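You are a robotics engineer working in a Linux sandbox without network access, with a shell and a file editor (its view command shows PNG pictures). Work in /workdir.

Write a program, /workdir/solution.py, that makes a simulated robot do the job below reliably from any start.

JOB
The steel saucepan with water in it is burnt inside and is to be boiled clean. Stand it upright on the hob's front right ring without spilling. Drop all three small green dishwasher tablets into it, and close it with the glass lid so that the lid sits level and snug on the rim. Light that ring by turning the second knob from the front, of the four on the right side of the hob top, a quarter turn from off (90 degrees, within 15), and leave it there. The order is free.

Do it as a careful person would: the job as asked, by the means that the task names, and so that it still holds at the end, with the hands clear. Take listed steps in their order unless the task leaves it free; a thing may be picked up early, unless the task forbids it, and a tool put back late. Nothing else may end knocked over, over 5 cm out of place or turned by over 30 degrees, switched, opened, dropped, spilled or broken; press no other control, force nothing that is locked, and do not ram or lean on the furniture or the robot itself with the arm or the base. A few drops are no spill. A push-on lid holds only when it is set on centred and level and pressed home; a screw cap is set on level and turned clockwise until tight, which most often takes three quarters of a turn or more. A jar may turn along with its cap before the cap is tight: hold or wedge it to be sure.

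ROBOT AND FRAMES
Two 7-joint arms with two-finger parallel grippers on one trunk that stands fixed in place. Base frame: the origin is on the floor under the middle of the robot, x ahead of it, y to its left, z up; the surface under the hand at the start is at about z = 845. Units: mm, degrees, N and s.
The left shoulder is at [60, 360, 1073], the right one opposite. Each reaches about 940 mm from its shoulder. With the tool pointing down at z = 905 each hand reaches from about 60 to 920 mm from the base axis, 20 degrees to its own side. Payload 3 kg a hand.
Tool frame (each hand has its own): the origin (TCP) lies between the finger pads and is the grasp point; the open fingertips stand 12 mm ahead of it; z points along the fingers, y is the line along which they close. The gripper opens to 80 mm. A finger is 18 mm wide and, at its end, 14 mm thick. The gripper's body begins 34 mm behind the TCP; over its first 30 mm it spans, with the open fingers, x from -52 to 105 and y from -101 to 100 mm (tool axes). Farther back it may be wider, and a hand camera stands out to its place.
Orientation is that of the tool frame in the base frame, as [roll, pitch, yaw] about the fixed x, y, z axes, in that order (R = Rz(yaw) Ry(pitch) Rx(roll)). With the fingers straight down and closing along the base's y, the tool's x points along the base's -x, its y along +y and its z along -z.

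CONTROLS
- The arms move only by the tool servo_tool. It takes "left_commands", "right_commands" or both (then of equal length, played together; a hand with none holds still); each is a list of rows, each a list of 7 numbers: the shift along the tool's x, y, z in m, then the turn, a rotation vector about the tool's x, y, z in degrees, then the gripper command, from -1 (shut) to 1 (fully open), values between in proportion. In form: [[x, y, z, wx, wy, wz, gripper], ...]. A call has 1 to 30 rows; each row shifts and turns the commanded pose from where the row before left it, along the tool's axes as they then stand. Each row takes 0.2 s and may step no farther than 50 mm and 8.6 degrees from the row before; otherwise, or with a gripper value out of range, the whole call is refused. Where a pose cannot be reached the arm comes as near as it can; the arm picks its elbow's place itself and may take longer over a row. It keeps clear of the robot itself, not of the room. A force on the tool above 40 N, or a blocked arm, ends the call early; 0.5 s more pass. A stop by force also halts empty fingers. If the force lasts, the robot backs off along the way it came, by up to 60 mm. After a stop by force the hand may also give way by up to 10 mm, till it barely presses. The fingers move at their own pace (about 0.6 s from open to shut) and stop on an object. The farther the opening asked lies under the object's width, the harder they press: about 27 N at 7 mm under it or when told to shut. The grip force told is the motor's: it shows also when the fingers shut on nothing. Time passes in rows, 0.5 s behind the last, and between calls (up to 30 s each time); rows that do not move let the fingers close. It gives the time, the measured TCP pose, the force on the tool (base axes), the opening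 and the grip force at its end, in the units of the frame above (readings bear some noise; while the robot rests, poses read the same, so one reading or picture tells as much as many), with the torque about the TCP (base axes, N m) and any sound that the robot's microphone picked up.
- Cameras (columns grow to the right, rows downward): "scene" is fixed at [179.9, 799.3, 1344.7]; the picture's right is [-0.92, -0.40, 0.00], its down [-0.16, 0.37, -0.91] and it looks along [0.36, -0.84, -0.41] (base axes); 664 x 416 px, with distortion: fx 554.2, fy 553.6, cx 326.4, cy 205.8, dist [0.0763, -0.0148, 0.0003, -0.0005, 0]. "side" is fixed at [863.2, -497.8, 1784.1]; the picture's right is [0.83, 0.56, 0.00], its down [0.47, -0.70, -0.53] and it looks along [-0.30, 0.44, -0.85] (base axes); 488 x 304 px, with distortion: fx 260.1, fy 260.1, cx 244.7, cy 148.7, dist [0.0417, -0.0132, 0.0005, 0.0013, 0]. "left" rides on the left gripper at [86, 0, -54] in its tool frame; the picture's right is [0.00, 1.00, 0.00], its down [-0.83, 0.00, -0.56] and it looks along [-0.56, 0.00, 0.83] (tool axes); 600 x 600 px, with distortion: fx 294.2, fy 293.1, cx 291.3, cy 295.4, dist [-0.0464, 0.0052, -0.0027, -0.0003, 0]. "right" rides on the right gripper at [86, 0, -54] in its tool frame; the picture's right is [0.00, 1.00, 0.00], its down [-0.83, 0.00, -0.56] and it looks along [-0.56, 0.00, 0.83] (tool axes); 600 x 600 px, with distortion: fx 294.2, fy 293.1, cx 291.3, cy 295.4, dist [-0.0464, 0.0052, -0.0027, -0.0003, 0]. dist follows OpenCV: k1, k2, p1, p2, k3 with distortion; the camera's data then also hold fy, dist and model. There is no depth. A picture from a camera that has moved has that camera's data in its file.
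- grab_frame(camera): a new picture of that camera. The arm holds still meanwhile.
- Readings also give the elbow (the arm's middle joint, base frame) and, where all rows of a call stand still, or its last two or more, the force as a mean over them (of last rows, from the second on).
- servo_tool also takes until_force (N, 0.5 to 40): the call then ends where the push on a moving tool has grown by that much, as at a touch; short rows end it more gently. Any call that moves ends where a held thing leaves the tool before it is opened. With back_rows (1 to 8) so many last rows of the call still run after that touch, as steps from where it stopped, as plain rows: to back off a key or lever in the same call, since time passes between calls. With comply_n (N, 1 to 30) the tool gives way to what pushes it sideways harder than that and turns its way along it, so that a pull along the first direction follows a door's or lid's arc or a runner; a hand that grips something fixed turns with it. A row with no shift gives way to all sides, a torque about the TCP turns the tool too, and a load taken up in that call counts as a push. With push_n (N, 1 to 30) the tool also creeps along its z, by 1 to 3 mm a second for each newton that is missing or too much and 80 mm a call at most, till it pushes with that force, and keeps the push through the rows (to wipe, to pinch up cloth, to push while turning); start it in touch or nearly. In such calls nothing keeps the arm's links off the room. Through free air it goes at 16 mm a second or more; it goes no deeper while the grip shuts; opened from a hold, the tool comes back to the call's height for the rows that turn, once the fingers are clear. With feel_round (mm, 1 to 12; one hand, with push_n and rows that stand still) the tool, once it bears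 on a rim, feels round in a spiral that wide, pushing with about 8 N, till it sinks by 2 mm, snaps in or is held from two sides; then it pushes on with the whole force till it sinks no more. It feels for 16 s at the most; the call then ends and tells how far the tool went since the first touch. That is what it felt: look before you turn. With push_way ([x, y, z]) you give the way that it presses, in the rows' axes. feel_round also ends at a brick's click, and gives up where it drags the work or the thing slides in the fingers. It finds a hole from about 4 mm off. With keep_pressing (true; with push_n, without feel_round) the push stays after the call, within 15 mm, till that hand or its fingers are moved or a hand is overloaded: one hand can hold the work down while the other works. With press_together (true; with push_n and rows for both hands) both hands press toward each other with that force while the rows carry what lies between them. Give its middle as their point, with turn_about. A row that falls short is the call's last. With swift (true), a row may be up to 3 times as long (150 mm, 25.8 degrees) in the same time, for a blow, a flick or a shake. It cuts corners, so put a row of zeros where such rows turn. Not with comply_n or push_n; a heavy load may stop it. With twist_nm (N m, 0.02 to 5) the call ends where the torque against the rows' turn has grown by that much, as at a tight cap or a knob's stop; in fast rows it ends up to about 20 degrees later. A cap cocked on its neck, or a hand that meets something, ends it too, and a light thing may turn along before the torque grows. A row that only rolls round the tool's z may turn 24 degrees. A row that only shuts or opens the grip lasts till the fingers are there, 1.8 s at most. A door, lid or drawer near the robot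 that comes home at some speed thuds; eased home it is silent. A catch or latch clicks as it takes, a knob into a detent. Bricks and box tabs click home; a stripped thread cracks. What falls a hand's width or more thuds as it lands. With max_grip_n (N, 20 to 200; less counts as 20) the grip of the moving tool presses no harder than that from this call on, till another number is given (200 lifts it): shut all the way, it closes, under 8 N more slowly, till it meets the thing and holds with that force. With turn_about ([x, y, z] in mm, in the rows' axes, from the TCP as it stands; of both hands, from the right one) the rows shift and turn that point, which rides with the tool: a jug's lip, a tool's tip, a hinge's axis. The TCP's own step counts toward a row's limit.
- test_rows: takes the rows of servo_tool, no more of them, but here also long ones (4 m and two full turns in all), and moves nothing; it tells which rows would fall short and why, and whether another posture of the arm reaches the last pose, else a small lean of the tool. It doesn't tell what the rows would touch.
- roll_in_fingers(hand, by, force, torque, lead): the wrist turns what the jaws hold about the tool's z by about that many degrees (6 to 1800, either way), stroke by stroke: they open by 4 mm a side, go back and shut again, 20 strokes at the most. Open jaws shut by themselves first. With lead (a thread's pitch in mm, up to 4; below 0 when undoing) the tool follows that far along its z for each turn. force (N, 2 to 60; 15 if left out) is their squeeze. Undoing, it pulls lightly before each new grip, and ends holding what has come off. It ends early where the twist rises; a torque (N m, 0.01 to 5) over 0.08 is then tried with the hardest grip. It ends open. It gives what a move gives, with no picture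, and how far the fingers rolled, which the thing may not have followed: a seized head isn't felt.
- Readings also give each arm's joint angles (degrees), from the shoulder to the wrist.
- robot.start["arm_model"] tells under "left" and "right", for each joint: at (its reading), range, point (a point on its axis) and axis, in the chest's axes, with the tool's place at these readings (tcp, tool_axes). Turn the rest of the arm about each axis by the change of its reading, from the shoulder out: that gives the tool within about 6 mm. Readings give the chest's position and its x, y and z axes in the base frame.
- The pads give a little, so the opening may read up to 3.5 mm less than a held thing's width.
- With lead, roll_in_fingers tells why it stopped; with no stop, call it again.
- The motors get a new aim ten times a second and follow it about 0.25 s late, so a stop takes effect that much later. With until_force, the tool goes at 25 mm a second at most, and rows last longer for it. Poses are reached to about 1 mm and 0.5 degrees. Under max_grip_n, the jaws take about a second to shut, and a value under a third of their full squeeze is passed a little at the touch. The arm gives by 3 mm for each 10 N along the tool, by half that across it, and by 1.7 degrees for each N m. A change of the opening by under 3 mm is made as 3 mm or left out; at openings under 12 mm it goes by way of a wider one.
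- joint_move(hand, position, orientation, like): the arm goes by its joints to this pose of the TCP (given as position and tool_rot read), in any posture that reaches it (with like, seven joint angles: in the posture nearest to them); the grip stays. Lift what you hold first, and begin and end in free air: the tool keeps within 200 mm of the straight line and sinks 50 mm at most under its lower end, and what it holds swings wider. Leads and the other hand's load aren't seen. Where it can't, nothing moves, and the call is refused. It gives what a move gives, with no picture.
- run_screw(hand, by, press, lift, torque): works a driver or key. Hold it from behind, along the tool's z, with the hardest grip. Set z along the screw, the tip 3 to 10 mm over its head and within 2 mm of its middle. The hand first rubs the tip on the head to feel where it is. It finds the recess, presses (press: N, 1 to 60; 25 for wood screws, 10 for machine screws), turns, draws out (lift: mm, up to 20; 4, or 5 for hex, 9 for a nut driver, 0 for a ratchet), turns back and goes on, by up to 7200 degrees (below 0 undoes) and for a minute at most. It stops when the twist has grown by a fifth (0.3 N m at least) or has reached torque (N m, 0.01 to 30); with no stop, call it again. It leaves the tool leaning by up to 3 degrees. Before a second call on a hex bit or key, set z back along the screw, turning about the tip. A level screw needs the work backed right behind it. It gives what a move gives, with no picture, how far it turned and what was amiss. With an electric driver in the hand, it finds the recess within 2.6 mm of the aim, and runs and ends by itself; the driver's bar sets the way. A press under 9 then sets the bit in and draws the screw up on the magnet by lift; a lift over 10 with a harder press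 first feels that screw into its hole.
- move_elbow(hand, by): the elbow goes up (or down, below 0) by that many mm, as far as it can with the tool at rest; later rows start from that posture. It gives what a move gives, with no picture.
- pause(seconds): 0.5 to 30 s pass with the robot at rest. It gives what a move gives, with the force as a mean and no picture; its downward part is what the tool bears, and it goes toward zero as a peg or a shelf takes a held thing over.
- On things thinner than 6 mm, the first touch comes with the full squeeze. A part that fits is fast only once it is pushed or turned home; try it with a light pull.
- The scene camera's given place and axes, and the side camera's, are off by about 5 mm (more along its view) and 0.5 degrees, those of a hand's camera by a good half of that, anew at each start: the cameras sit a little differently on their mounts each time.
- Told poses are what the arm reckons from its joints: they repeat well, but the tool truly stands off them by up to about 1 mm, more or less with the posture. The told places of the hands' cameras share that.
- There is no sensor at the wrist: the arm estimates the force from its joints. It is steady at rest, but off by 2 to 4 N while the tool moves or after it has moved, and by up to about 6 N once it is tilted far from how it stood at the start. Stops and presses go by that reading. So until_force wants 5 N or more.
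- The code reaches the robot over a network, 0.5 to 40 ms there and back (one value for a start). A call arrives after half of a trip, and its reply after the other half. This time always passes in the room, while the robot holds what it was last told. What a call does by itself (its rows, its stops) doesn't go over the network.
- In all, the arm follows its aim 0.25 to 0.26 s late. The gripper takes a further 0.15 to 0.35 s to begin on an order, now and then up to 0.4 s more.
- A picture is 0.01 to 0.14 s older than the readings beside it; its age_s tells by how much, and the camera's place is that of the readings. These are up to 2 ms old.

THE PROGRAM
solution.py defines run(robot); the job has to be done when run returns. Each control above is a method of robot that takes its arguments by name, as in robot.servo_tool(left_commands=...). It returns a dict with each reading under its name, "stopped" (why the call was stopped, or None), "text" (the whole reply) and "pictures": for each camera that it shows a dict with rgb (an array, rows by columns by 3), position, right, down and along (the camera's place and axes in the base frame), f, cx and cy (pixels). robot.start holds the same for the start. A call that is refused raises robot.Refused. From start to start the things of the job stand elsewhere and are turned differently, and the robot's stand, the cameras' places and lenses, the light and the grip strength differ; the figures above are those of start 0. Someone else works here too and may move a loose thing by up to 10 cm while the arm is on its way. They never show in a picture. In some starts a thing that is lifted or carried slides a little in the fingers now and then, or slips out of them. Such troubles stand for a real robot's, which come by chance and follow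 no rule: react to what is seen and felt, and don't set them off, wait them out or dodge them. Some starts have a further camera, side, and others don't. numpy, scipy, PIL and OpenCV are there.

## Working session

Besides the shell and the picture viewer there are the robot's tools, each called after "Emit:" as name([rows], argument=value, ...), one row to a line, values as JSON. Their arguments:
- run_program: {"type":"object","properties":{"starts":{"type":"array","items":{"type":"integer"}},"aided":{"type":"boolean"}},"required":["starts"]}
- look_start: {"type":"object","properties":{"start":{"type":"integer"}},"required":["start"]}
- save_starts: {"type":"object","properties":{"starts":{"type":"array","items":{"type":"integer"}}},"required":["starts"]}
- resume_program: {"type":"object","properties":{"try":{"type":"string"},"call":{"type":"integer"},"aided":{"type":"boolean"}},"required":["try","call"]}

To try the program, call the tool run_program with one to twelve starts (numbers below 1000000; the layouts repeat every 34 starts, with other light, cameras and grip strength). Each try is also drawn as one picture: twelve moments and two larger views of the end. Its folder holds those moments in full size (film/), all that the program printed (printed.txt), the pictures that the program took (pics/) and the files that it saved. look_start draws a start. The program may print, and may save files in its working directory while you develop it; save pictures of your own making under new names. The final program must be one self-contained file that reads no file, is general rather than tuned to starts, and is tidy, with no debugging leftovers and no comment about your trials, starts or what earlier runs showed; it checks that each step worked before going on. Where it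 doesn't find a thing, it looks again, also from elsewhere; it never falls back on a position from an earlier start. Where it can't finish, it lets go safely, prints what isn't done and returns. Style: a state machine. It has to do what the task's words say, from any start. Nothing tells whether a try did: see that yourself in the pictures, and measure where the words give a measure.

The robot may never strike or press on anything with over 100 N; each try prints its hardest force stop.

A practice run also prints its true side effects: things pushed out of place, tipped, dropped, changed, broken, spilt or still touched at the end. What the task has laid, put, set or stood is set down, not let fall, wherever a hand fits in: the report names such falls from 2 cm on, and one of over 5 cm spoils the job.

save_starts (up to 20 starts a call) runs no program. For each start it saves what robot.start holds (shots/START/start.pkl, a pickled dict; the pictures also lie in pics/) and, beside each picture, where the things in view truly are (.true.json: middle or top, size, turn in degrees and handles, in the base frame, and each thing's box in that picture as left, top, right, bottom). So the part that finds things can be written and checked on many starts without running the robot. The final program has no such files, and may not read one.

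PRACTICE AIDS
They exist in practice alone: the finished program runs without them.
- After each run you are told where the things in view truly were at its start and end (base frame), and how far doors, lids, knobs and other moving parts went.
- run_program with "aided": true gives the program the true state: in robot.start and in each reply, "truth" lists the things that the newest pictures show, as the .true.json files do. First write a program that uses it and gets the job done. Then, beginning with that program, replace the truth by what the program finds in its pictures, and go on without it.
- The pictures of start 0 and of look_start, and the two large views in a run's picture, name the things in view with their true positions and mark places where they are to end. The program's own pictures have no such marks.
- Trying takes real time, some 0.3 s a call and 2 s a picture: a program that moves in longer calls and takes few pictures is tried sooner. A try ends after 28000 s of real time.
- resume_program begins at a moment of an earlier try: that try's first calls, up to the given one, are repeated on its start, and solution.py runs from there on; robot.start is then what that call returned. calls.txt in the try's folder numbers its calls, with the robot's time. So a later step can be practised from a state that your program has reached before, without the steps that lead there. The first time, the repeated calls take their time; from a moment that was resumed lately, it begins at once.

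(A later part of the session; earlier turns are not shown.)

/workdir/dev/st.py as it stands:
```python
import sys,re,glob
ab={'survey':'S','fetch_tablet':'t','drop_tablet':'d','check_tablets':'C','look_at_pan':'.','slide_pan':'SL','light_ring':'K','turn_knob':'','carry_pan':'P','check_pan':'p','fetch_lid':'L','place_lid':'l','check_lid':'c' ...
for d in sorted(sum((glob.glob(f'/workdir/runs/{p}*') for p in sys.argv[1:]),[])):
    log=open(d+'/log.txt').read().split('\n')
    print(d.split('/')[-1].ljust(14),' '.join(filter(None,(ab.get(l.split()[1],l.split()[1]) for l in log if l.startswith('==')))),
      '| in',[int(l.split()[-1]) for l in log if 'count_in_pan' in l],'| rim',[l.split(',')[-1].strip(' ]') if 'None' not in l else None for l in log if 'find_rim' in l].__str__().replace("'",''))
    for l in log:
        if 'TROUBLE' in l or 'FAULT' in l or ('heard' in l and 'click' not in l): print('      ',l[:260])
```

Emit:
run_program(starts=[0,1,2,3,4,5,6,7,8,9,10,11], aided=true)

```text
start 0: the program ran to its end; ended at 363 s after 173 calls; force stops 0; side effects: dw tablet on the floor; picture: runs/020_start0/film.png
truly, at the start (base frame, mm): saucepan middle [566.0, -298.0, 894.0], turned -162.0 degrees; front right ring top [643.0, 297.0, 893.0], turned -90.0 degrees; dishwasher tablet middle [526.0, 8.0, 852.0], turned 148.0 degrees; dishwasher tablet middle [484.0, 164.0, 852.0], turned -61.0 degrees; dishwasher tablet middle [478.0, -75.0, 852.0], turned -178.0 degrees; saucepan lid middle [700.0, -21.0, 894.0], turned -90.0 degrees; front right hob knob middle [724.0, 124.0, 864.0], turned to 0.0 degrees (shut 0.0, open 160.0); hood visor middle [823.0, 369.0, 1523.0], slid to 0.0 (shut 0.0, open 140.0); medium burner cap middle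 [643.0, 297.0, 878.0], turned -90.0 degrees; front left hob knob middle [643.0, 124.0, 864.0], turned to 0.0 degrees (shut 0.0, open 160.0); steel trivet middle [701.0, -21.0, 855.0], turned -90.0 degrees; pan support middle [762.0, 298.0, 871.0], turned -90.0 degrees
truly, at the end (base frame, mm): saucepan middle [592.0, 228.0, 942.0], turned -125.0 degrees; front right ring top [643.0, 297.0, 893.0], turned -90.0 degrees; dishwasher tablet middle [626.0, 271.0, 905.0], turned -122.0 degrees; dishwasher tablet middle [194.0, -860.0, 7.0], turned 96.0 degrees; dishwasher tablet middle [682.0, 297.0, 905.0], turned -97.0 degrees; saucepan lid middle [641.0, 296.0, 1009.0], turned -90.0 degrees; front right hob knob middle [724.0, 124.0, 864.0], turned to 89.2 degrees (shut 0.0, open 160.0); large burner cap middle [641.0, 527.0, 878.0], turned -90.0 degrees; mug middle [690.0, -610.0, 892.0], turned -120.0 degrees; medium burner cap middle [643.0, 297.0, 878.0], turned -90.0 degrees; pan support middle [762.0, 525.0, 871.0], turned -90.0 degrees
truly, parts that move: front right hob knob turns from 0 (shut) to 160 (open) degrees: 0 at the start, 0 to 89.2 on the way, 89.2 at the end; hood visor slides from 0 (shut) to 140 (open) mm: 0 at the start, 0 to 0 on the way, 0 at the end; front left hob knob turns from 0 (shut) to 160 (open) degrees: 0 at the start, 0 to 0 on the way, 0 at the end; back left hob knob turns from 0 (shut) to 160 (open) degrees: 0 at the start, 0 to 0 on the way, 0 at the end; oven temperature dial turns from 0 (shut) to 260 (open) degrees: 0 at the start, 0 to 0 on the way, 0 at the end; back right hob knob turns from 0 (shut) to 160 (open) degrees: 0 at the start, 0 to 0 on the way, 0 at the end; oven mode dial turns from 0 (shut) to 200 (open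) degrees: 0 at the start, 0 to 0 on the way, 0 at the end; top drawer slides from 0 (shut) to 475 (open) mm: 0 at the start, 0 to 0 on the way, 0 at the end
drop_tablet: the held thing left the tool
Not done: three tablets in the pan

start 1: the program ran to its end; ended at 289 s after 141 calls; force stops 0; side effects: none; picture: runs/020_start1/film.png
truly, at the start (base frame, mm): saucepan middle [510.0, -313.0, 894.0], turned -176.0 degrees; front right ring top [593.0, 247.0, 893.0], turned -90.0 degrees; dishwasher tablet middle [449.0, -77.0, 852.0], turned -85.0 degrees; dishwasher tablet middle [504.0, -106.0, 852.0], turned -11.0 degrees; dishwasher tablet middle [456.0, -163.0, 852.0], turned 69.0 degrees; saucepan lid middle [650.0, -71.0, 894.0], turned -90.0 degrees; front right hob knob middle [674.0, 74.0, 864.0], turned to 0.0 degrees (shut 0.0, open 160.0); front left hob knob middle [593.0, 74.0, 864.0], turned to 0.0 degrees (shut 0.0, open 160.0); medium burner cap middle [593.0, 247.0, 878.0], turned -90.0 degrees; steel trivet middle [651.0, -71.0, 855.0], turned -90.0 degrees; back left hob knob middle [754.0, 74.0, 864.0], turned to 0.0 degrees (shut 0.0, open 160.0); pan support middle [712.0, 248.0, 871.0], turned -90.0 degrees
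truly, at the end (base frame, mm): saucepan middle [540.0, 177.0, 942.0], turned -125.0 degrees; front right ring top [593.0, 247.0, 893.0], turned -90.0 degrees; dishwasher tablet middle [587.0, 217.0, 905.0], turned -44.0 degrees; dishwasher tablet middle [574.0, 278.0, 905.0], turned 23.0 degrees; dishwasher tablet middle [627.0, 246.0, 905.0], turned 82.0 degrees; saucepan lid middle [588.0, 245.0, 1009.0], turned -90.0 degrees; front right hob knob middle [674.0, 74.0, 864.0], turned to 88.8 degrees (shut 0.0, open 160.0); large burner cap middle [591.0, 477.0, 878.0], turned -90.0 degrees; mug middle [640.0, -660.0, 892.0], turned -120.0 degrees; pan support middle [712.0, 475.0, 871.0], turned -90.0 degrees; medium burner cap middle [593.0, 247.0, 878.0], turned -90.0 degrees
truly, parts that move: front right hob knob turns from 0 (shut) to 160 (open) degrees: 0 at the start, 0 to 88.8 on the way, 88.8 at the end; front left hob knob turns from 0 (shut) to 160 (open) degrees: 0 at the start, 0 to 0 on the way, 0 at the end; back left hob knob turns from 0 (shut) to 160 (open) degrees: 0 at the start, 0 to 0 on the way, 0 at the end; back right hob knob turns from 0 (shut) to 160 (open) degrees: 0 at the start, 0 to 0 on the way, 0 at the end; ignition button slides from 0 (shut) to 3 (open) mm: -0 at the start, -0 to -0 on the way, -0 at the end
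drop_tablet: the held thing left the tool
The job is done.

start 2: the program ran to its end; ended at 343 s after 163 calls; force stops 0; side effects: none; picture: runs/020_start2/film.png
truly, at the start (base frame, mm): saucepan middle [454.0, -314.0, 894.0], turned -85.0 degrees; front right ring top [593.0, 347.0, 893.0], turned -90.0 degrees; dishwasher tablet middle [515.0, -29.0, 852.0], turned -40.0 degrees; dishwasher tablet middle [672.0, -131.0, 852.0], turned 171.0 degrees; dishwasher tablet middle [358.0, -98.0, 852.0], turned 41.0 degrees; saucepan lid middle [650.0, 29.0, 894.0], turned -90.0 degrees; front right hob knob middle [674.0, 174.0, 864.0], turned to 0.0 degrees (shut 0.0, open 160.0); front left hob knob middle [593.0, 174.0, 864.0], turned to 0.0 degrees (shut 0.0, open 160.0); medium burner cap middle [593.0, 347.0, 878.0], turned -90.0 degrees; steel trivet middle [651.0, 29.0, 855.0], turned -90.0 degrees; back left hob knob middle [754.0, 174.0, 864.0], turned to 0.0 degrees (shut 0.0, open 160.0); pan support middle [712.0, 348.0, 871.0], turned -90.0 degrees; back right hob knob middle [834.0, 174.0, 864.0], turned to 0.0 degrees (shut 0.0, open 160.0); kettle lid middle [904.0, -185.0, 982.0], turned 110.0 degrees; mug middle [640.0, -560.0, 892.0], turned -120.0 degrees; small burner cap middle [834.0, 351.0, 878.0], turned -90.0 degrees
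truly, at the end (base frame, mm): saucepan middle [543.0, 274.0, 942.0], turned -125.0 degrees; front right ring top [593.0, 347.0, 893.0], turned -90.0 degrees; dishwasher tablet middle [627.0, 325.0, 905.0], turned -94.0 degrees; dishwasher tablet middle [573.0, 308.0, 905.0], turned 149.0 degrees; dishwasher tablet middle [561.0, 349.0, 905.0], turned -99.0 degrees; saucepan lid middle [591.0, 341.0, 1009.0], turned -90.0 degrees; front right hob knob middle [674.0, 174.0, 864.0], turned to 89.4 degrees (shut 0.0, open 160.0); large burner cap middle [591.0, 577.0, 878.0], turned -90.0 degrees; mug middle [640.0, -560.0, 892.0], turned -120.0 degrees; medium burner cap middle [593.0, 347.0, 878.0], turned -90.0 degrees; pan support middle [712.0, 574.0, 871.0], turned -90.0 degrees; cereal bowl middle [650.0, -730.0, 879.0], turned -90.0 degrees; oven timer dial middle [419.0, 617.0, 756.0], turned to 0.0 degrees (shut 0.0, open 270.0); oven mode dial middle [419.0, 453.0, 756.0], turned to 0.0 degrees (shut 0.0, open 200.0); oven temperature dial middle [419.0, 386.0, 756.0], turned to 0.0 degrees (shut 0.0, open 260.0)
truly, parts that move: front right hob knob turns from 0 (shut) to 160 (open) degrees: 0 at the start, 0 to 89.4 on the way, 89.4 at the end; front left hob knob turns from 0 (shut) to 160 (open) degrees: 0 at the start, 0 to 0 on the way, 0 at the end; back left hob knob turns from 0 (shut) to 160 (open) degrees: 0 at the start, 0 to 0 on the way, 0 at the end; back right hob knob turns from 0 (shut) to 160 (open) degrees: 0 at the start, 0 to 0 on the way, 0 at the end; oven timer dial turns from 0 (shut) to 270 (open) degrees: 0 at the start, 0 to 0 on the way, 0 at the end; oven mode dial turns from 0 (shut) to 200 (open) degrees: 0 at the start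, 0 to 0 on the way, 0 at the end; oven temperature dial turns from 0 (shut) to 260 (open) degrees: 0 at the start, 0 to 0 on the way, 0 at the end; top drawer slides from 0 (shut) to 475 (open) mm: 0 at the start, 0 to 0 on the way, 0 at the end
drop_tablet: the held thing left the tool
Not done: three tablets in the pan

start 3: the program ran to its end; ended at 409 s after 193 calls; force stops 0; side effects: none; picture: runs/020_start3/film.png
truly, at the start (base frame, mm): saucepan middle [550.0, -333.0, 894.0], turned -90.0 degrees; front right ring top [543.0, 297.0, 893.0], turned -90.0 degrees; dishwasher tablet middle [361.0, -128.0, 852.0], turned -179.0 degrees; dishwasher tablet middle [310.0, -174.0, 852.0], turned -118.0 degrees; dishwasher tablet middle [293.0, -260.0, 852.0], turned -164.0 degrees; saucepan lid middle [600.0, -21.0, 894.0], turned -90.0 degrees; front right hob knob middle [624.0, 124.0, 864.0], turned to 0.0 degrees (shut 0.0, open 160.0); front left hob knob middle [543.0, 124.0, 864.0], turned to 0.0 degrees (shut 0.0, open 160.0); steel trivet middle [601.0, -21.0, 855.0], turned -90.0 degrees; back left hob knob middle [704.0, 124.0, 864.0], turned to 0.0 degrees (shut 0.0, open 160.0); mug middle [590.0, -610.0, 892.0], turned -120.0 degrees; medium burner cap middle [543.0, 297.0, 878.0], turned -90.0 degrees; back right hob knob middle [784.0, 124.0, 864.0], turned to 0.0 degrees (shut 0.0, open 160.0); pan support middle [662.0, 298.0, 871.0], turned -90.0 degrees
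truly, at the end (base frame, mm): saucepan middle [562.0, -336.0, 894.0], turned -85.0 degrees; front right ring top [543.0, 297.0, 893.0], turned -90.0 degrees; dishwasher tablet middle [515.0, -254.0, 857.0], turned -111.0 degrees; dishwasher tablet middle [572.0, -251.0, 857.0], turned -148.0 degrees; dishwasher tablet middle [549.0, -283.0, 857.0], turned -84.0 degrees; saucepan lid middle [600.0, -21.0, 894.0], turned -90.0 degrees; front right hob knob middle [624.0, 124.0, 864.0], turned to -0.0 degrees (shut 0.0, open 160.0); large burner cap middle [541.0, 527.0, 878.0], turned -90.0 degrees; mug middle [590.0, -610.0, 892.0], turned -120.0 degrees; pan support middle [662.0, 525.0, 871.0], turned -90.0 degrees; medium burner cap middle [543.0, 297.0, 878.0], turned -90.0 degrees; cereal bowl middle [600.0, -780.0, 879.0], turned -90.0 degrees
truly, parts that move: front right hob knob turns from 0 (shut) to 160 (open) degrees: 0 at the start, 0 to 90.4 on the way, -0 at the end; front left hob knob turns from 0 (shut) to 160 (open) degrees: 0 at the start, 0 to 0 on the way, 0 at the end; back left hob knob turns from 0 (shut) to 160 (open) degrees: 0 at the start, 0 to 0 on the way, 0 at the end; back right hob knob turns from 0 (shut) to 160 (open) degrees: 0 at the start, 0 to 0 on the way, 0 at the end; ignition button slides from 0 (shut) to 3 (open) mm: -0 at the start, -0 to -0 on the way, -0 at the end
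carry_pan: the held thing left the tool
carry_pan: the left hand fell short of [ 549. -174.  967.]
carry_pan: the left hand fell short of [ 549. -173.  967.]
carry_pan: the left hand fell short of [ 550. -174.  967.]
carry_pan: the left hand fell short of [ 551. -174.  967.]
Not done: pan on the ring, ring lit, lid on

start 4: the program ran to its end; ended at 454 s after 208 calls; force stops 0; side effects: none; picture: runs/020_start4/film.png
truly, at the start (base frame, mm): saucepan middle [650.0, -383.0, 894.0], turned -90.0 degrees; front right ring top [643.0, 247.0, 893.0], turned -90.0 degrees; dishwasher tablet middle [558.0, -77.0, 852.0], turned 78.0 degrees; dishwasher tablet middle [477.0, -192.0, 852.0], turned 24.0 degrees; dishwasher tablet middle [473.0, -301.0, 852.0], turned -159.0 degrees; saucepan lid middle [700.0, -71.0, 894.0], turned -90.0 degrees; front right hob knob middle [724.0, 74.0, 864.0], turned to 0.0 degrees (shut 0.0, open 160.0); medium burner cap middle [643.0, 247.0, 878.0], turned -90.0 degrees; front left hob knob middle [643.0, 74.0, 864.0], turned to 0.0 degrees (shut 0.0, open 160.0); pan support middle [762.0, 248.0, 871.0], turned -90.0 degrees; back left hob knob middle [804.0, 74.0, 864.0], turned to 0.0 degrees (shut 0.0, open 160.0); steel trivet middle [701.0, -71.0, 855.0], turned -90.0 degrees; small burner cap middle [884.0, 251.0, 878.0], turned -90.0 degrees; back right hob knob middle [884.0, 74.0, 864.0], turned to 0.0 degrees (shut 0.0, open 160.0); kettle lid middle [954.0, -284.0, 982.0], turned 110.0 degrees
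truly, at the end (base frame, mm): saucepan middle [634.0, -353.0, 894.0], turned -89.0 degrees; front right ring top [643.0, 247.0, 893.0], turned -90.0 degrees; dishwasher tablet middle [619.0, -328.0, 857.0], turned -4.0 degrees; dishwasher tablet middle [647.0, -299.0, 857.0], turned -58.0 degrees; dishwasher tablet middle [577.0, -294.0, 857.0], turned 111.0 degrees; saucepan lid middle [701.0, -71.0, 894.0], turned -90.0 degrees; front right hob knob middle [724.0, 74.0, 864.0], turned to -0.0 degrees (shut 0.0, open 160.0); large burner cap middle [641.0, 477.0, 878.0], turned -90.0 degrees; mug middle [690.0, -660.0, 892.0], turned -120.0 degrees; pan support middle [762.0, 475.0, 871.0], turned -90.0 degrees
truly, parts that move: front right hob knob turns from 0 (shut) to 160 (open) degrees: 0 at the start, 0 to 88.6 on the way, -0 at the end; front left hob knob turns from 0 (shut) to 160 (open) degrees: 0 at the start, 0 to 0 on the way, 0 at the end; back left hob knob turns from 0 (shut) to 160 (open) degrees: 0 at the start, 0 to 0 on the way, 0 at the end; back right hob knob turns from 0 (shut) to 160 (open) degrees: 0 at the start, 0 to 0 on the way, 0 at the end; top drawer slides from 0 (shut) to 475 (open) mm: 0 at the start, 0 to 0 on the way, 0 at the end; second drawer slides from 0 (shut) to 475 (open) mm: 0 at the start, 0 to 0 on the way, 0 at the end; third drawer slides from 0 (shut) to 475 (open) mm: 0 at the start, 0 to 0 on the way, 0 at the end; ignition button slides from 0 (shut) to 3 (open) mm: -0 at the start, -0 to -0 on the way, -0 at the end
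carry_pan: the held thing left the tool
carry_pan: the left hand fell short of [ 633. -188.  967.]
survey: the left hand fell short of [ 440.  550. 1173.]
carry_pan: the left hand fell short of [ 633. -187.  967.]
carry_pan: the left hand fell short of [ 631. -189.  967.]
carry_pan: the left hand fell short of [ 634. -189.  967.]
finish: the left hand fell short of [ 440.  550. 1173.]
Not done: pan on the ring, ring lit, lid on

start 5: the program ran to its end; ended at 311 s after 147 calls; force stops 0; side effects: none; picture: runs/020_start5/film.png
truly, at the start (base frame, mm): saucepan middle [581.0, -258.0, 894.0], turned -84.0 degrees; front right ring top [593.0, 347.0, 893.0], turned -90.0 degrees; dishwasher tablet middle [396.0, -94.0, 852.0], turned 75.0 degrees; dishwasher tablet middle [477.0, -33.0, 852.0], turned -168.0 degrees; dishwasher tablet middle [429.0, -243.0, 852.0], turned -11.0 degrees; saucepan lid middle [650.0, 29.0, 894.0], turned -90.0 degrees; front right hob knob middle [674.0, 174.0, 864.0], turned to 0.0 degrees (shut 0.0, open 160.0); medium burner cap middle [593.0, 347.0, 878.0], turned -90.0 degrees; front left hob knob middle [593.0, 174.0, 864.0], turned to 0.0 degrees (shut 0.0, open 160.0); pan support middle [712.0, 348.0, 871.0], turned -90.0 degrees; back left hob knob middle [754.0, 174.0, 864.0], turned to 0.0 degrees (shut 0.0, open 160.0); steel trivet middle [651.0, 29.0, 855.0], turned -90.0 degrees; mug middle [640.0, -560.0, 892.0], turned -120.0 degrees; small burner cap middle [834.0, 351.0, 878.0], turned -90.0 degrees; back right hob knob middle [834.0, 174.0, 864.0], turned to 0.0 degrees (shut 0.0, open 160.0); kettle lid middle [904.0, -184.0, 982.0], turned 110.0 degrees
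truly, at the end (base frame, mm): saucepan middle [549.0, 273.0, 942.0], turned -123.0 degrees; front right ring top [593.0, 347.0, 893.0], turned -90.0 degrees; dishwasher tablet middle [562.0, 293.0, 905.0], turned -33.0 degrees; dishwasher tablet middle [604.0, 350.0, 905.0], turned -108.0 degrees; dishwasher tablet middle [532.0, 340.0, 905.0], turned -7.0 degrees; saucepan lid middle [594.0, 342.0, 1009.0], turned -90.0 degrees; front right hob knob middle [674.0, 174.0, 864.0], turned to 89.7 degrees (shut 0.0, open 160.0); large burner cap middle [591.0, 577.0, 878.0], turned -90.0 degrees; mug middle [640.0, -560.0, 892.0], turned -120.0 degrees; medium burner cap middle [593.0, 347.0, 878.0], turned -90.0 degrees; pan support middle [712.0, 575.0, 871.0], turned -90.0 degrees; cereal bowl middle [650.0, -730.0, 879.0], turned -90.0 degrees; oven timer dial middle [419.0, 617.0, 756.0], turned to 0.0 degrees (shut 0.0, open 270.0); oven mode dial middle [419.0, 453.0, 756.0], turned to 0.0 degrees (shut 0.0, open 200.0); oven temperature dial middle [419.0, 386.0, 756.0], turned to 0.0 degrees (shut 0.0, open 260.0)
truly, parts that move: front right hob knob turns from 0 (shut) to 160 (open) degrees: 0 at the start, 0 to 89.7 on the way, 89.7 at the end; front left hob knob turns from 0 (shut) to 160 (open) degrees: 0 at the start, 0 to 0 on the way, 0 at the end; back left hob knob turns from 0 (shut) to 160 (open) degrees: 0 at the start, 0 to 0 on the way, 0 at the end; back right hob knob turns from 0 (shut) to 160 (open) degrees: 0 at the start, 0 to 0 on the way, 0 at the end; oven timer dial turns from 0 (shut) to 270 (open) degrees: 0 at the start, 0 to 0 on the way, 0 at the end; oven mode dial turns from 0 (shut) to 200 (open) degrees: 0 at the start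, 0 to 0 on the way, 0 at the end; oven temperature dial turns from 0 (shut) to 260 (open) degrees: 0 at the start, 0 to 0 on the way, 0 at the end; top drawer slides from 0 (shut) to 475 (open) mm: 0 at the start, 0 to 0 on the way, 0 at the end
carry_pan: the held thing left the tool
survey: the left hand fell short of [ 440.  550. 1173.]
The job is done.

start 6: the program ran to its end; ended at 228 s after 117 calls; force stops 0; side effects: spilled 6 ml or g; something was spilt; picture: runs/020_start6/film.png
truly, at the start (base frame, mm): saucepan middle [545.0, -378.0, 894.0], turned -41.0 degrees; front right ring top [643.0, 247.0, 893.0], turned -90.0 degrees; dishwasher tablet middle [517.0, -28.0, 852.0], turned -16.0 degrees; dishwasher tablet middle [558.0, -151.0, 852.0], turned 54.0 degrees; dishwasher tablet middle [484.0, -168.0, 852.0], turned 78.0 degrees; saucepan lid middle [700.0, -71.0, 894.0], turned -90.0 degrees; front right hob knob middle [724.0, 74.0, 864.0], turned to 0.0 degrees (shut 0.0, open 160.0); front left hob knob middle [643.0, 74.0, 864.0], turned to 0.0 degrees (shut 0.0, open 160.0); medium burner cap middle [643.0, 247.0, 878.0], turned -90.0 degrees; steel trivet middle [701.0, -71.0, 855.0], turned -90.0 degrees; back left hob knob middle [804.0, 74.0, 864.0], turned to 0.0 degrees (shut 0.0, open 160.0); pan support middle [762.0, 248.0, 871.0], turned -90.0 degrees; back right hob knob middle [884.0, 74.0, 864.0], turned to 0.0 degrees (shut 0.0, open 160.0)
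truly, at the end (base frame, mm): saucepan middle [509.0, -422.0, 894.0], turned -79.0 degrees; front right ring top [643.0, 247.0, 893.0], turned -90.0 degrees; dishwasher tablet middle [474.0, -300.0, 857.0], turned 23.0 degrees; dishwasher tablet middle [504.0, -284.0, 857.0], turned -66.0 degrees; dishwasher tablet middle [472.0, -273.0, 863.0], turned 75.0 degrees; saucepan lid middle [700.0, -71.0, 894.0], turned -90.0 degrees; front right hob knob middle [724.0, 74.0, 864.0], turned to 89.0 degrees (shut 0.0, open 160.0); mug middle [690.0, -660.0, 892.0], turned -120.0 degrees; top drawer middle [608.0, -460.0, 737.0], slid to 0.0 (shut 0.0, open 475.0); steel trivet middle [701.0, -71.0, 855.0], turned -90.0 degrees; second drawer middle [608.0, -460.0, 603.0], slid to 0.0 (shut 0.0, open 475.0); cereal bowl middle [700.0, -830.0, 879.0], turned -90.0 degrees; front left hob knob middle [643.0, 74.0, 864.0], turned to 0.0 degrees (shut 0.0, open 160.0); iron skillet middle [940.0, -670.0, 876.0], turned -98.0 degrees
truly, parts that move: front right hob knob turns from 0 (shut) to 160 (open) degrees: 0 at the start, 0 to 89 on the way, 89 at the end; front left hob knob turns from 0 (shut) to 160 (open) degrees: 0 at the start, 0 to 0 on the way, 0 at the end; back left hob knob turns from 0 (shut) to 160 (open) degrees: 0 at the start, 0 to 0 on the way, 0 at the end; back right hob knob turns from 0 (shut) to 160 (open) degrees: 0 at the start, 0 to 0 on the way, 0 at the end; oven temperature dial turns from 0 (shut) to 260 (open) degrees: 0 at the start, 0 to 0 on the way, 0 at the end; top drawer slides from 0 (shut) to 475 (open) mm: 0 at the start, 0 to 0 on the way, 0 at the end; second drawer slides from 0 (shut) to 475 (open) mm: 0 at the start, 0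 to 0 on the way, 0 at the end; oven mode dial turns from 0 (shut) to 200 (open) degrees: 0 at the start, 0 to 0 on the way, 0 at the end
carry_pan: the held thing left the tool
recover: the left hand fell short of [ 480. -255. 1080.]
recover: the left hand fell short of [ 480. -256. 1080.]
recover: the left hand fell short of [ 480. -256. 1080.]
recover: the left hand fell short of [ 480. -256. 1080.]
recover: the left hand fell short of [ 480. -256. 1080.]
finish: the left hand fell short of [ 480. -256. 1080.]
Not done: pan on the ring, lid on

start 7: the program ran to its end; ended at 355 s after 172 calls; force stops 0; side effects: spilled 13 ml or g; saucepan is still touched; something was spilt; picture: runs/020_start7/film.png
truly, at the start (base frame, mm): saucepan middle [600.0, -283.0, 894.0], turned -90.0 degrees; front right ring top [593.0, 347.0, 893.0], turned -90.0 degrees; dishwasher tablet middle [473.0, 0.0, 852.0], turned 122.0 degrees; dishwasher tablet middle [448.0, -194.0, 852.0], turned -14.0 degrees; dishwasher tablet middle [397.0, -123.0, 852.0], turned -86.0 degrees; saucepan lid middle [650.0, 29.0, 894.0], turned -90.0 degrees; front right hob knob middle [674.0, 174.0, 864.0], turned to 0.0 degrees (shut 0.0, open 160.0); medium burner cap middle [593.0, 347.0, 878.0], turned -90.0 degrees; kettle lid middle [904.0, -185.0, 982.0], turned 110.0 degrees; front left hob knob middle [593.0, 174.0, 864.0], turned to 0.0 degrees (shut 0.0, open 160.0); mug middle [640.0, -560.0, 892.0], turned -120.0 degrees; stove kettle middle [910.0, -200.0, 957.0], turned 110.0 degrees; pan support middle [712.0, 348.0, 871.0], turned -90.0 degrees
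truly, at the end (base frame, mm): saucepan middle [469.0, 215.0, 897.0], turned -145.0 degrees; front right ring top [593.0, 347.0, 893.0], turned -90.0 degrees; dishwasher tablet middle [499.0, 215.0, 880.0], turned 136.0 degrees; dishwasher tablet middle [488.0, 273.0, 874.0], turned -30.0 degrees; dishwasher tablet middle [536.0, 205.0, 878.0], turned -94.0 degrees; saucepan lid middle [650.0, 29.0, 894.0], turned -90.0 degrees; front right hob knob middle [674.0, 174.0, 864.0], turned to 89.4 degrees (shut 0.0, open 160.0); back left hob knob middle [754.0, 174.0, 864.0], turned to 0.0 degrees (shut 0.0, open 160.0); front left hob knob middle [593.0, 174.0, 864.0], turned to 0.0 degrees (shut 0.0, open 160.0); steel trivet middle [651.0, 29.0, 855.0], turned -90.0 degrees; back right hob knob middle [834.0, 174.0, 864.0], turned to 0.0 degrees (shut 0.0, open 160.0); pan support middle [717.0, 358.0, 871.0], turned -90.0 degrees; medium burner cap middle [593.0, 347.0, 878.0], turned -90.0 degrees; tablet tub middle [815.0, 10.0, 855.0], turned -90.0 degrees; ignition button middle [900.0, 174.0, 859.0], slid to -0.0 (shut 0.0, open 3.0); small burner cap middle [834.0, 351.0, 878.0], turned -90.0 degrees
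truly, parts that move: front right hob knob turns from 0 (shut) to 160 (open) degrees: 0 at the start, 0 to 89.4 on the way, 89.4 at the end; front left hob knob turns from 0 (shut) to 160 (open) degrees: 0 at the start, 0 to 0 on the way, 0 at the end; back left hob knob turns from 0 (shut) to 160 (open) degrees: 0 at the start, 0 to 0 on the way, 0 at the end; back right hob knob turns from 0 (shut) to 160 (open) degrees: 0 at the start, 0 to 0 on the way, 0 at the end; oven timer dial turns from 0 (shut) to 270 (open) degrees: 0 at the start, 0 to 0 on the way, 0 at the end; oven mode dial turns from 0 (shut) to 200 (open) degrees: 0 at the start, 0 to 0 on the way, 0 at the end; oven temperature dial turns from 0 (shut) to 260 (open) degrees: 0 at the start, 0 to 0 on the way, 0 at the end; top drawer slides from 0 (shut) to 475 (open) mm: 0 at the start, 0 to 0 on the way, 0 at the end
carry_pan: the held thing left the tool
survey: the saucepan is not to be seen
survey: the saucepan is not to be seen
survey: the saucepan is not to be seen
survey: the saucepan is not to be seen
survey: the saucepan is not to be seen
finish: the left hand met something on its way down
Not done: pan on the ring, ring lit, lid on

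start 8: the program ran to its end; ended at 322 s after 159 calls; force stops 0; side effects: none; picture: runs/020_start8/film.png
truly, at the start (base frame, mm): saucepan middle [591.0, -260.0, 894.0], turned 172.0 degrees; front right ring top [643.0, 297.0, 893.0], turned -90.0 degrees; dishwasher tablet middle [495.0, 31.0, 852.0], turned 42.0 degrees; dishwasher tablet middle [551.0, -96.0, 852.0], turned 60.0 degrees; dishwasher tablet middle [475.0, -85.0, 852.0], turned 50.0 degrees; saucepan lid middle [700.0, -21.0, 894.0], turned -90.0 degrees; front right hob knob middle [724.0, 124.0, 864.0], turned to 0.0 degrees (shut 0.0, open 160.0); front left hob knob middle [643.0, 124.0, 864.0], turned to 0.0 degrees (shut 0.0, open 160.0); medium burner cap middle [643.0, 297.0, 878.0], turned -90.0 degrees; pan support middle [762.0, 298.0, 871.0], turned -90.0 degrees; steel trivet middle [701.0, -21.0, 855.0], turned -90.0 degrees; back left hob knob middle [804.0, 124.0, 864.0], turned to 0.0 degrees (shut 0.0, open 160.0)
truly, at the end (base frame, mm): saucepan middle [591.0, 225.0, 942.0], turned -124.0 degrees; front right ring top [643.0, 297.0, 893.0], turned -90.0 degrees; dishwasher tablet middle [610.0, 284.0, 905.0], turned 134.0 degrees; dishwasher tablet middle [626.0, 342.0, 905.0], turned 36.0 degrees; dishwasher tablet middle [672.0, 343.0, 905.0], turned -122.0 degrees; saucepan lid middle [637.0, 294.0, 1009.0], turned -50.0 degrees; front right hob knob middle [724.0, 124.0, 864.0], turned to 88.2 degrees (shut 0.0, open 160.0); large burner cap middle [641.0, 527.0, 878.0], turned -90.0 degrees; mug middle [690.0, -610.0, 892.0], turned -120.0 degrees; oven timer dial middle [469.0, 567.0, 756.0], turned to 0.0 degrees (shut 0.0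, open 270.0); medium burner cap middle [643.0, 297.0, 878.0], turned -90.0 degrees; pan support middle [762.0, 525.0, 871.0], turned -90.0 degrees
truly, parts that move: front right hob knob turns from 0 (shut) to 160 (open) degrees: 0 at the start, 0 to 88.2 on the way, 88.2 at the end; front left hob knob turns from 0 (shut) to 160 (open) degrees: 0 at the start, 0 to 0 on the way, 0 at the end; back left hob knob turns from 0 (shut) to 160 (open) degrees: 0 at the start, 0 to 0 on the way, 0 at the end; oven temperature dial turns from 0 (shut) to 260 (open) degrees: 0 at the start, 0 to 0 on the way, 0 at the end; back right hob knob turns from 0 (shut) to 160 (open) degrees: 0 at the start, 0 to 0 on the way, 0 at the end; oven timer dial turns from 0 (shut) to 270 (open) degrees: 0 at the start, 0 to 0 on the way, 0 at the end; oven mode dial turns from 0 (shut) to 200 (open) degrees: 0 at the start, 0 to 0 on the way, 0 at the end; ignition button slides from 0 (shut) to 3 (open) mm: -0 at the start, -0 to -0 on the way, -0 at the end
place_lid: the held thing left the tool
The job is done.

start 9: the program ran to its end; ended at 389 s after 187 calls; force stops 0; side effects: none; picture: runs/020_start9/film.png
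truly, at the start (base frame, mm): saucepan middle [531.0, -388.0, 894.0], turned -13.0 degrees; front right ring top [593.0, 297.0, 893.0], turned -90.0 degrees; dishwasher tablet middle [470.0, 52.0, 852.0], turned -157.0 degrees; dishwasher tablet middle [436.0, -88.0, 852.0], turned 15.0 degrees; dishwasher tablet middle [335.0, -171.0, 852.0], turned -6.0 degrees; saucepan lid middle [650.0, -21.0, 894.0], turned -90.0 degrees; front right hob knob middle [674.0, 124.0, 864.0], turned to 0.0 degrees (shut 0.0, open 160.0); front left hob knob middle [593.0, 124.0, 864.0], turned to 0.0 degrees (shut 0.0, open 160.0); medium burner cap middle [593.0, 297.0, 878.0], turned -90.0 degrees; steel trivet middle [651.0, -21.0, 855.0], turned -90.0 degrees; back left hob knob middle [754.0, 124.0, 864.0], turned to 0.0 degrees (shut 0.0, open 160.0); pan support middle [712.0, 298.0, 871.0], turned -90.0 degrees; mug middle [640.0, -610.0, 892.0], turned -120.0 degrees; back right hob knob middle [834.0, 124.0, 864.0], turned to 0.0 degrees (shut 0.0, open 160.0); small burner cap middle [834.0, 301.0, 878.0], turned -90.0 degrees; kettle lid middle [904.0, -234.0, 982.0], turned 110.0 degrees
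truly, at the end (base frame, mm): saucepan middle [543.0, 229.0, 942.0], turned -126.0 degrees; front right ring top [593.0, 297.0, 893.0], turned -90.0 degrees; dishwasher tablet middle [579.0, 279.0, 905.0], turned 160.0 degrees; dishwasher tablet middle [628.0, 262.0, 911.0], turned -91.0 degrees; dishwasher tablet middle [575.0, 333.0, 905.0], turned -160.0 degrees; saucepan lid middle [593.0, 295.0, 1009.0], turned -26.0 degrees; front right hob knob middle [674.0, 124.0, 864.0], turned to 89.3 degrees (shut 0.0, open 160.0); large burner cap middle [591.0, 527.0, 878.0], turned -90.0 degrees; mug middle [640.0, -610.0, 892.0], turned -120.0 degrees; pan support middle [712.0, 525.0, 871.0], turned -90.0 degrees; medium burner cap middle [593.0, 297.0, 878.0], turned -90.0 degrees; oven timer dial middle [419.0, 567.0, 756.0], turned to 0.0 degrees (shut 0.0, open 270.0); cereal bowl middle [650.0, -780.0, 879.0], turned -90.0 degrees; oven mode dial middle [419.0, 403.0, 756.0], turned to 0.0 degrees (shut 0.0, open 200.0)
truly, parts that move: front right hob knob turns from 0 (shut) to 160 (open) degrees: 0 at the start, 0 to 89.3 on the way, 89.3 at the end; front left hob knob turns from 0 (shut) to 160 (open) degrees: 0 at the start, 0 to 0 on the way, 0 at the end; back left hob knob turns from 0 (shut) to 160 (open) degrees: 0 at the start, 0 to 0 on the way, 0 at the end; back right hob knob turns from 0 (shut) to 160 (open) degrees: 0 at the start, 0 to 0 on the way, 0 at the end; hood visor slides from 0 (shut) to 140 (open) mm: 0 at the start, 0 to 0 on the way, 0 at the end; ignition button slides from 0 (shut) to 3 (open) mm: -0 at the start, -0 to -0 on the way, -0 at the end; oven timer dial turns from 0 (shut) to 270 (open) degrees: 0 at the start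, 0 to 0 on the way, 0 at the end; oven mode dial turns from 0 (shut) to 200 (open) degrees: 0 at the start, 0 to 0 on the way, 0 at the end
fetch_lid: stopped in row 2 (left hand): the held thing left the tool; the commanded pose is now the measured one
place_lid: the held thing left the tool
The job is done.

start 10: the program ran to its end; ended at 365 s after 178 calls; force stops 0; side effects: none; picture: runs/020_start10/film.png
truly, at the start (base frame, mm): saucepan middle [500.0, -342.0, 894.0], turned -98.0 degrees; front right ring top [643.0, 347.0, 893.0], turned -90.0 degrees; dishwasher tablet middle [550.0, 33.0, 852.0], turned 73.0 degrees; dishwasher tablet middle [472.0, 238.0, 852.0], turned 86.0 degrees; dishwasher tablet middle [653.0, -259.0, 852.0], turned 161.0 degrees; saucepan lid middle [700.0, 29.0, 894.0], turned -90.0 degrees; front right hob knob middle [724.0, 174.0, 864.0], turned to 0.0 degrees (shut 0.0, open 160.0); front left hob knob middle [643.0, 174.0, 864.0], turned to 0.0 degrees (shut 0.0, open 160.0); medium burner cap middle [643.0, 347.0, 878.0], turned -90.0 degrees; steel trivet middle [701.0, 29.0, 855.0], turned -90.0 degrees; back left hob knob middle [804.0, 174.0, 864.0], turned to 0.0 degrees (shut 0.0, open 160.0); pan support middle [762.0, 348.0, 871.0], turned -90.0 degrees
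truly, at the end (base frame, mm): saucepan middle [592.0, 274.0, 942.0], turned -125.0 degrees; front right ring top [643.0, 347.0, 893.0], turned -90.0 degrees; dishwasher tablet middle [676.0, 339.0, 905.0], turned 97.0 degrees; dishwasher tablet middle [610.0, 318.0, 905.0], turned -33.0 degrees; dishwasher tablet middle [635.0, 365.0, 905.0], turned 161.0 degrees; saucepan lid middle [652.0, 262.0, 1016.0], turned -90.0 degrees; front right hob knob middle [724.0, 174.0, 864.0], turned to 89.8 degrees (shut 0.0, open 160.0); large burner cap middle [641.0, 577.0, 878.0], turned -90.0 degrees; mug middle [690.0, -560.0, 892.0], turned -120.0 degrees; medium burner cap middle [643.0, 347.0, 878.0], turned -90.0 degrees; cereal bowl middle [700.0, -730.0, 879.0], turned -90.0 degrees; pan support middle [762.0, 574.0, 871.0], turned -90.0 degrees
truly, parts that move: front right hob knob turns from 0 (shut) to 160 (open) degrees: 0 at the start, 0 to 89.8 on the way, 89.8 at the end; front left hob knob turns from 0 (shut) to 160 (open) degrees: 0 at the start, 0 to 0 on the way, 0 at the end; back left hob knob turns from 0 (shut) to 160 (open) degrees: 0 at the start, 0 to 0 on the way, 0 at the end; back right hob knob turns from 0 (shut) to 160 (open) degrees: 0 at the start, 0 to 0 on the way, 0 at the end; oven temperature dial turns from 0 (shut) to 260 (open) degrees: 0 at the start, 0 to 0 on the way, 0 at the end; top drawer slides from 0 (shut) to 475 (open) mm: 0 at the start, 0 to 0 on the way, 0 at the end; oven door turns from 0 (shut) to 88 (open) degrees: -0 at the start, -0 to -0 on the way, -0 at the end; second drawer slides from 0 (shut) to 475 (open) mm: 0 at the start, 0 to 0 on the way, 0 at the end
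place_lid: the held thing left the tool
survey: the saucepan is not to be seen
survey: the saucepan is not to be seen
survey: the saucepan is not to be seen
survey: the saucepan is not to be seen
survey: the saucepan is not to be seen
Not done: lid on

start 11: the program ran to its end; ended at 258 s after 133 calls; force stops 0; side effects: saucepan lid was dropped, not set down; picture: runs/020_start11/film.png
truly, at the start (base frame, mm): saucepan middle [600.0, -383.0, 894.0], turned -90.0 degrees; front right ring top [593.0, 247.0, 893.0], turned -90.0 degrees; dishwasher tablet middle [427.0, -138.0, 852.0], turned -31.0 degrees; dishwasher tablet middle [447.0, -284.0, 852.0], turned 165.0 degrees; dishwasher tablet middle [384.0, -353.0, 852.0], turned -76.0 degrees; saucepan lid middle [650.0, -71.0, 894.0], turned -90.0 degrees; front right hob knob middle [674.0, 74.0, 864.0], turned to 0.0 degrees (shut 0.0, open 160.0); front left hob knob middle [593.0, 74.0, 864.0], turned to 0.0 degrees (shut 0.0, open 160.0); medium burner cap middle [593.0, 247.0, 878.0], turned -90.0 degrees
truly, at the end (base frame, mm): saucepan middle [541.0, 176.0, 942.0], turned -124.0 degrees; front right ring top [593.0, 247.0, 893.0], turned -90.0 degrees; dishwasher tablet middle [567.0, 221.0, 905.0], turned -75.0 degrees; dishwasher tablet middle [579.0, 269.0, 905.0], turned 115.0 degrees; dishwasher tablet middle [626.0, 243.0, 905.0], turned -98.0 degrees; saucepan lid middle [562.0, 298.0, 1016.0], turned -87.0 degrees; front right hob knob middle [674.0, 74.0, 864.0], turned to 89.3 degrees (shut 0.0, open 160.0); large burner cap middle [591.0, 477.0, 878.0], turned -90.0 degrees; mug middle [640.0, -660.0, 892.0], turned -120.0 degrees; pan support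 middle [712.0, 475.0, 871.0], turned -90.0 degrees
truly, parts that move: front right hob knob turns from 0 (shut) to 160 (open) degrees: 0 at the start, 0 to 89.3 on the way, 89.3 at the end; front left hob knob turns from 0 (shut) to 160 (open) degrees: 0 at the start, 0 to 0 on the way, 0 at the end; back left hob knob turns from 0 (shut) to 160 (open) degrees: 0 at the start, 0 to 0 on the way, 0 at the end; back right hob knob turns from 0 (shut) to 160 (open) degrees: 0 at the start, 0 to 0 on the way, 0 at the end; ignition button slides from 0 (shut) to 3 (open) mm: -0 at the start, -0 to -0 on the way, -0 at the end
place_lid: the held thing left the tool
survey: the left hand fell short of [ 440.  550. 1173.]
survey: the left hand fell short of [ 440.  550. 1173.]
survey: the left hand fell short of [ 440.  550. 1173.]
survey: the left hand fell short of [ 440.  550. 1173.]
survey: the left hand fell short of [ 440.  550. 1173.]
Not done: lid on
```

```bash
cd /workdir; python3 dev/st.py 020 | grep -v "^ .*\(TROUBLE\|planned\|heard\)" | cut -c1-230 | sed 's/| rim.*//' ; echo; sed -n '/FAULT now/,$p' runs/020_start3/log.txt | grep -v " pic \|^  *[0-9]* r " | cut -c1-150 | sed -n 2,36p; head -c 1500 runs/020_start3/calls.txt | head -3 | cut -c1-300
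```

```text
020_start0     S t d !R S t d t d S S S SL . . K P . p L l c F | in [0, 0, 2, 2, 2] 
       FAULT now [('saucepan', [566.0, -298.0, 894.0], 0), ('dishwasher tablet', [526.0, 8.0, 852.0], 0), ('dishwasher tablet', [194.0, -860.0, 7.0], 180), ('dishwasher tablet', [478.0, -75.0, 852.0], 0), ('saucepan lid', [700.0, 
020_start1     S t d t d !R S t d t SL . . t d C . K P . p L l c F | in [0, 1, 3] 
       FAULT now [('saucepan', [510.0, -313.0, 894.0], 0), ('dishwasher tablet', [556.0, -325.0, 857.0], 0), ('dishwasher tablet', [541.0, -181.0, 852.0], 0), ('dishwasher tablet', [456.0, -163.0, 852.0], 0), ('saucepan lid', [650
020_start10    S t d t d t d C . K P . p L l !R S !R S !R S !R S !R S F | in [0, 3] 
       FAULT now [('saucepan', [592.0, 274.0, 942.0], 0), ('dishwasher tablet', [676.0, 339.0, 905.0], 0), ('dishwasher tablet', [610.0, 318.0, 905.0], 0), ('dishwasher tablet', [635.0, 365.0, 905.0], 0), ('saucepan lid', [652.0, 
020_start11    S t d t d t d C . K P . p L l !R S !R S !R S !R S !R S F | in [0, 3] 
       FAULT now [('saucepan', [541.0, 176.0, 942.0], 0), ('dishwasher tablet', [567.0, 221.0, 905.0], 0), ('dishwasher tablet', [579.0, 269.0, 905.0], 0), ('dishwasher tablet', [626.0, 243.0, 905.0], 0), ('saucepan lid', [562.0, 
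020_start2     S t d t d t d !R S S S S K P . p L l c F | in [0, 2, 2, 2, 2] 
       FAULT now [('saucepan', [454.0, -314.0, 894.0], 0), ('dishwasher tablet', [486.0, -220.0, 857.0], 0), ('dishwasher tablet', [454.0, -268.0, 857.0], 0), ('dishwasher tablet', [419.0, -243.0, 857.0], 180), ('saucepan lid', [6
020_start3     S t d t d t d C . K P . !R S P . !R S P . !R S P . !R S P . F | in [0, 4, 3, 3, 3, 3] 
       FAULT now [('saucepan', [570.0, -321.0, 953.0], 15), ('dishwasher tablet', [522.0, -233.0, 936.0], 15), ('dishwasher tablet', [578.0, -227.0, 940.0], 15), ('dishwasher tablet', [557.0, -258.0, 931.0], 15), ('saucepan lid', 
020_start4     S t d t d t d C . SL . . K P . !R S P . !R S !R S P . !R S P . !R S P . F | in [0, 3, 3, 2, 3, 2] 
       FAULT now [('saucepan', [636.0, -120.0, 952.0], 19), ('dishwasher tablet', [640.0, -87.0, 921.0], 19), ('dishwasher tablet', [685.0, -36.0, 944.0], 19), ('dishwasher tablet', [604.0, -18.0, 926.0], 19), ('saucepan lid', [70
020_start5     S t d t d t d C . S K P . !R S !R S p L l c F | in [0, 2, 2, 0] 
       FAULT now [('saucepan', [574.0, 200.0, 932.0], 22), ('dishwasher tablet', [591.0, 232.0, 907.0], 22), ('dishwasher tablet', [621.0, 293.0, 934.0], 158), ('dishwasher tablet', [552.0, 273.0, 914.0], 22), ('saucepan lid', [65
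020_start6     S t d t d t d C . S SL . . K P . !R !R !R !R !R F | in [0, 2, 3] 
       FAULT now [('saucepan', [515.0, -444.0, 952.0], 22), ('dishwasher tablet', [488.0, -345.0, 870.0], 22), ('dishwasher tablet', [517.0, -329.0, 865.0], 22), ('dishwasher tablet', [483.0, -318.0, 865.0], 68), ('saucepan lid', 
020_start7     S t d t d t d C . K P . !R S !R S !R S !R S !R S F | in [0, 4] 
       FAULT now [('saucepan', [547.0, 157.0, 969.0], 15), ('dishwasher tablet', [596.0, 204.0, 915.0], 15), ('dishwasher tablet', [607.0, 275.0, 905.0], 15), ('dishwasher tablet', [632.0, 240.0, 902.0], 15), ('saucepan lid', [650
020_start8     S t d t d t d C . S SL . . K P . p L l !R S p L l c F | in [0, 2, 2, 2] 
       FAULT now [('saucepan', [591.0, 225.0, 942.0], 0), ('dishwasher tablet', [610.0, 284.0, 905.0], 0), ('dishwasher tablet', [626.0, 342.0, 905.0], 0), ('dishwasher tablet', [672.0, 343.0, 905.0], 180), ('saucepan lid', [698.0
020_start9     S t d t d t d C . S SL . . K P . p L !R S p L l !R S p L l c F | in [0, 2, 3, 2, 2] 
       FAULT now [('saucepan', [543.0, 229.0, 942.0], 0), ('dishwasher tablet', [579.0, 279.0, 905.0], 0), ('dishwasher tablet', [575.0, 333.0, 905.0], 0), ('saucepan lid', [633.0, 8.0, 894.0], 0)]

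  77 l n30 t160.3 [552.5, -168.3, 1021.7] [178.4, 19.7, 179.5] F [0.8, 0.6, -10.7] gap 8.3 ez 1308 the held thing left the tool
  78 l n10 t163.0 [551.3, -171.8, 949.8] [-179.1, 20.0, -179.6] F [-0.1, -0.8, -10.7] gap 7.3 ez 1290 
  79 l n10 t165.3 [551.1, -170.5, 924.4] [-177.8, 20.2, -179.1] F [-0.1, 1.1, -8.3] gap 4.7 ez 1283 stopped in row 9 (left hand): the force on the too
   TROUBLE the held thing left the tool
== recover 165.3
== free_hands 165.3
  80 l n1 t166.5 [551.5, -171.4, 924.8] [-178.4, 20.3, -179.3] F [0.2, 1.1, -2.9] gap 34.8 ez 1282 
  82 l n4 t169.2 [551.3, -172.7, 1080.6] [-178.4, 20.2, -179.3] F [-0.1, 0.0, -2.1] gap 34.8 ez 1323 
== survey 170.3
  85 l n11 t176.0 [544.2, 317.3, 1167.0] [179.8, -9.7, 179.7] F [-1.7, -0.7, -0.3] gap 79.8 ez 1397 
  87 l n7 t178.7 [549.2, 95.1, 1092.2] [179.8, -19.6, -135.0] F [-0.8, 0.0, 0.0] gap 79.8 ez 1381 
  89 l n23 t184.6 [538.5, 78.4, 1137.4] [-179.6, -10.4, 54.8] F [-1.7, 1.1, -2.4] gap 79.8 ez 1390 
  91 l n17 t188.6 [441.6, 550.1, 1178.0] [179.4, -0.1, 179.8] F [-0.5, -1.2, -3.1] gap 79.8 ez 1395 
     find_pan Pan(rim=array([ 555., -255.,  938.]), yaw=np.float64(-85.0))
     find_lid [602.  -27.5 877. ]
     count_in_pan 3
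     [] [array([-2. , -0.6, -2.4,  0.3,  0.2,  0.1]), array([-1. ,  2. ,  0. , -0.2,  0. , -0.3])]
== carry_pan 200.4
== look_at_pan 200.4
     find_rim [ 555.8 -255.   938. ] [89.13, 0.68]
     Pan(rim=array([ 555.8, -255. ,  938. ]), yaw=np.float64(-85.0))
  104 l n20 t220.8 [546.6, -173.0, 959.3] [179.4, 20.2, -175.3] F [0.2, 1.5, -1.2] gap 39.8 ez 1267 
   TROUBLE the left hand fell short of [ 549. -174.  967.]
== recover 220.8
== free_hands 220.8
  105 l n3 t222.0 [546.2, -174.3, 1080.0] [179.4, 20.1, -175.3] F [-0.2, -0.1, -1.5] gap 39.8 ez 1298 
== survey 223.3
  108 l n11 t229.8 [586.0, 243.8, 1166.3] [179.8, -9.8, 179.9] F [-1.7, -0.9, -0.7] gap 79.8 ez 1379 
  110 l n7 t231.8 [591.6, 21.1, 1092.9] [179.1, -19.7, -134.7] F [0.8, 1.7, -1.3] gap 79.8 ez 1324 
  112 l n23 t237.0 [580.5, 5.7, 1137.1] [-179.7, -10.6, 54.7] F [-0.5, -0.7, -2.5] gap 79.8 ez 1299 
  114 l n17 t241.0 [441.6, 551.2, 1179.1] [179.6, 0.1, 180.0] F [-1.1, 0.0, -1.3] gap 79.8 ez 1281 
     find_pan Pan(rim=array([ 555., -255.,  938.]), yaw=np.float64(-85.5))
     find_lid [602.  -21.5 877. ]
     count_in_pan 3
     [] [array([-2. , -0.6, -2.4,  0.3,  0.2,  0.1]), array([-1. ,  2. ,  0. , -0.2,  0. , -0.3])]
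1 2.4 s servo_tool
2 3.9 s servo_tool
3 3.9 s grab_frame
```

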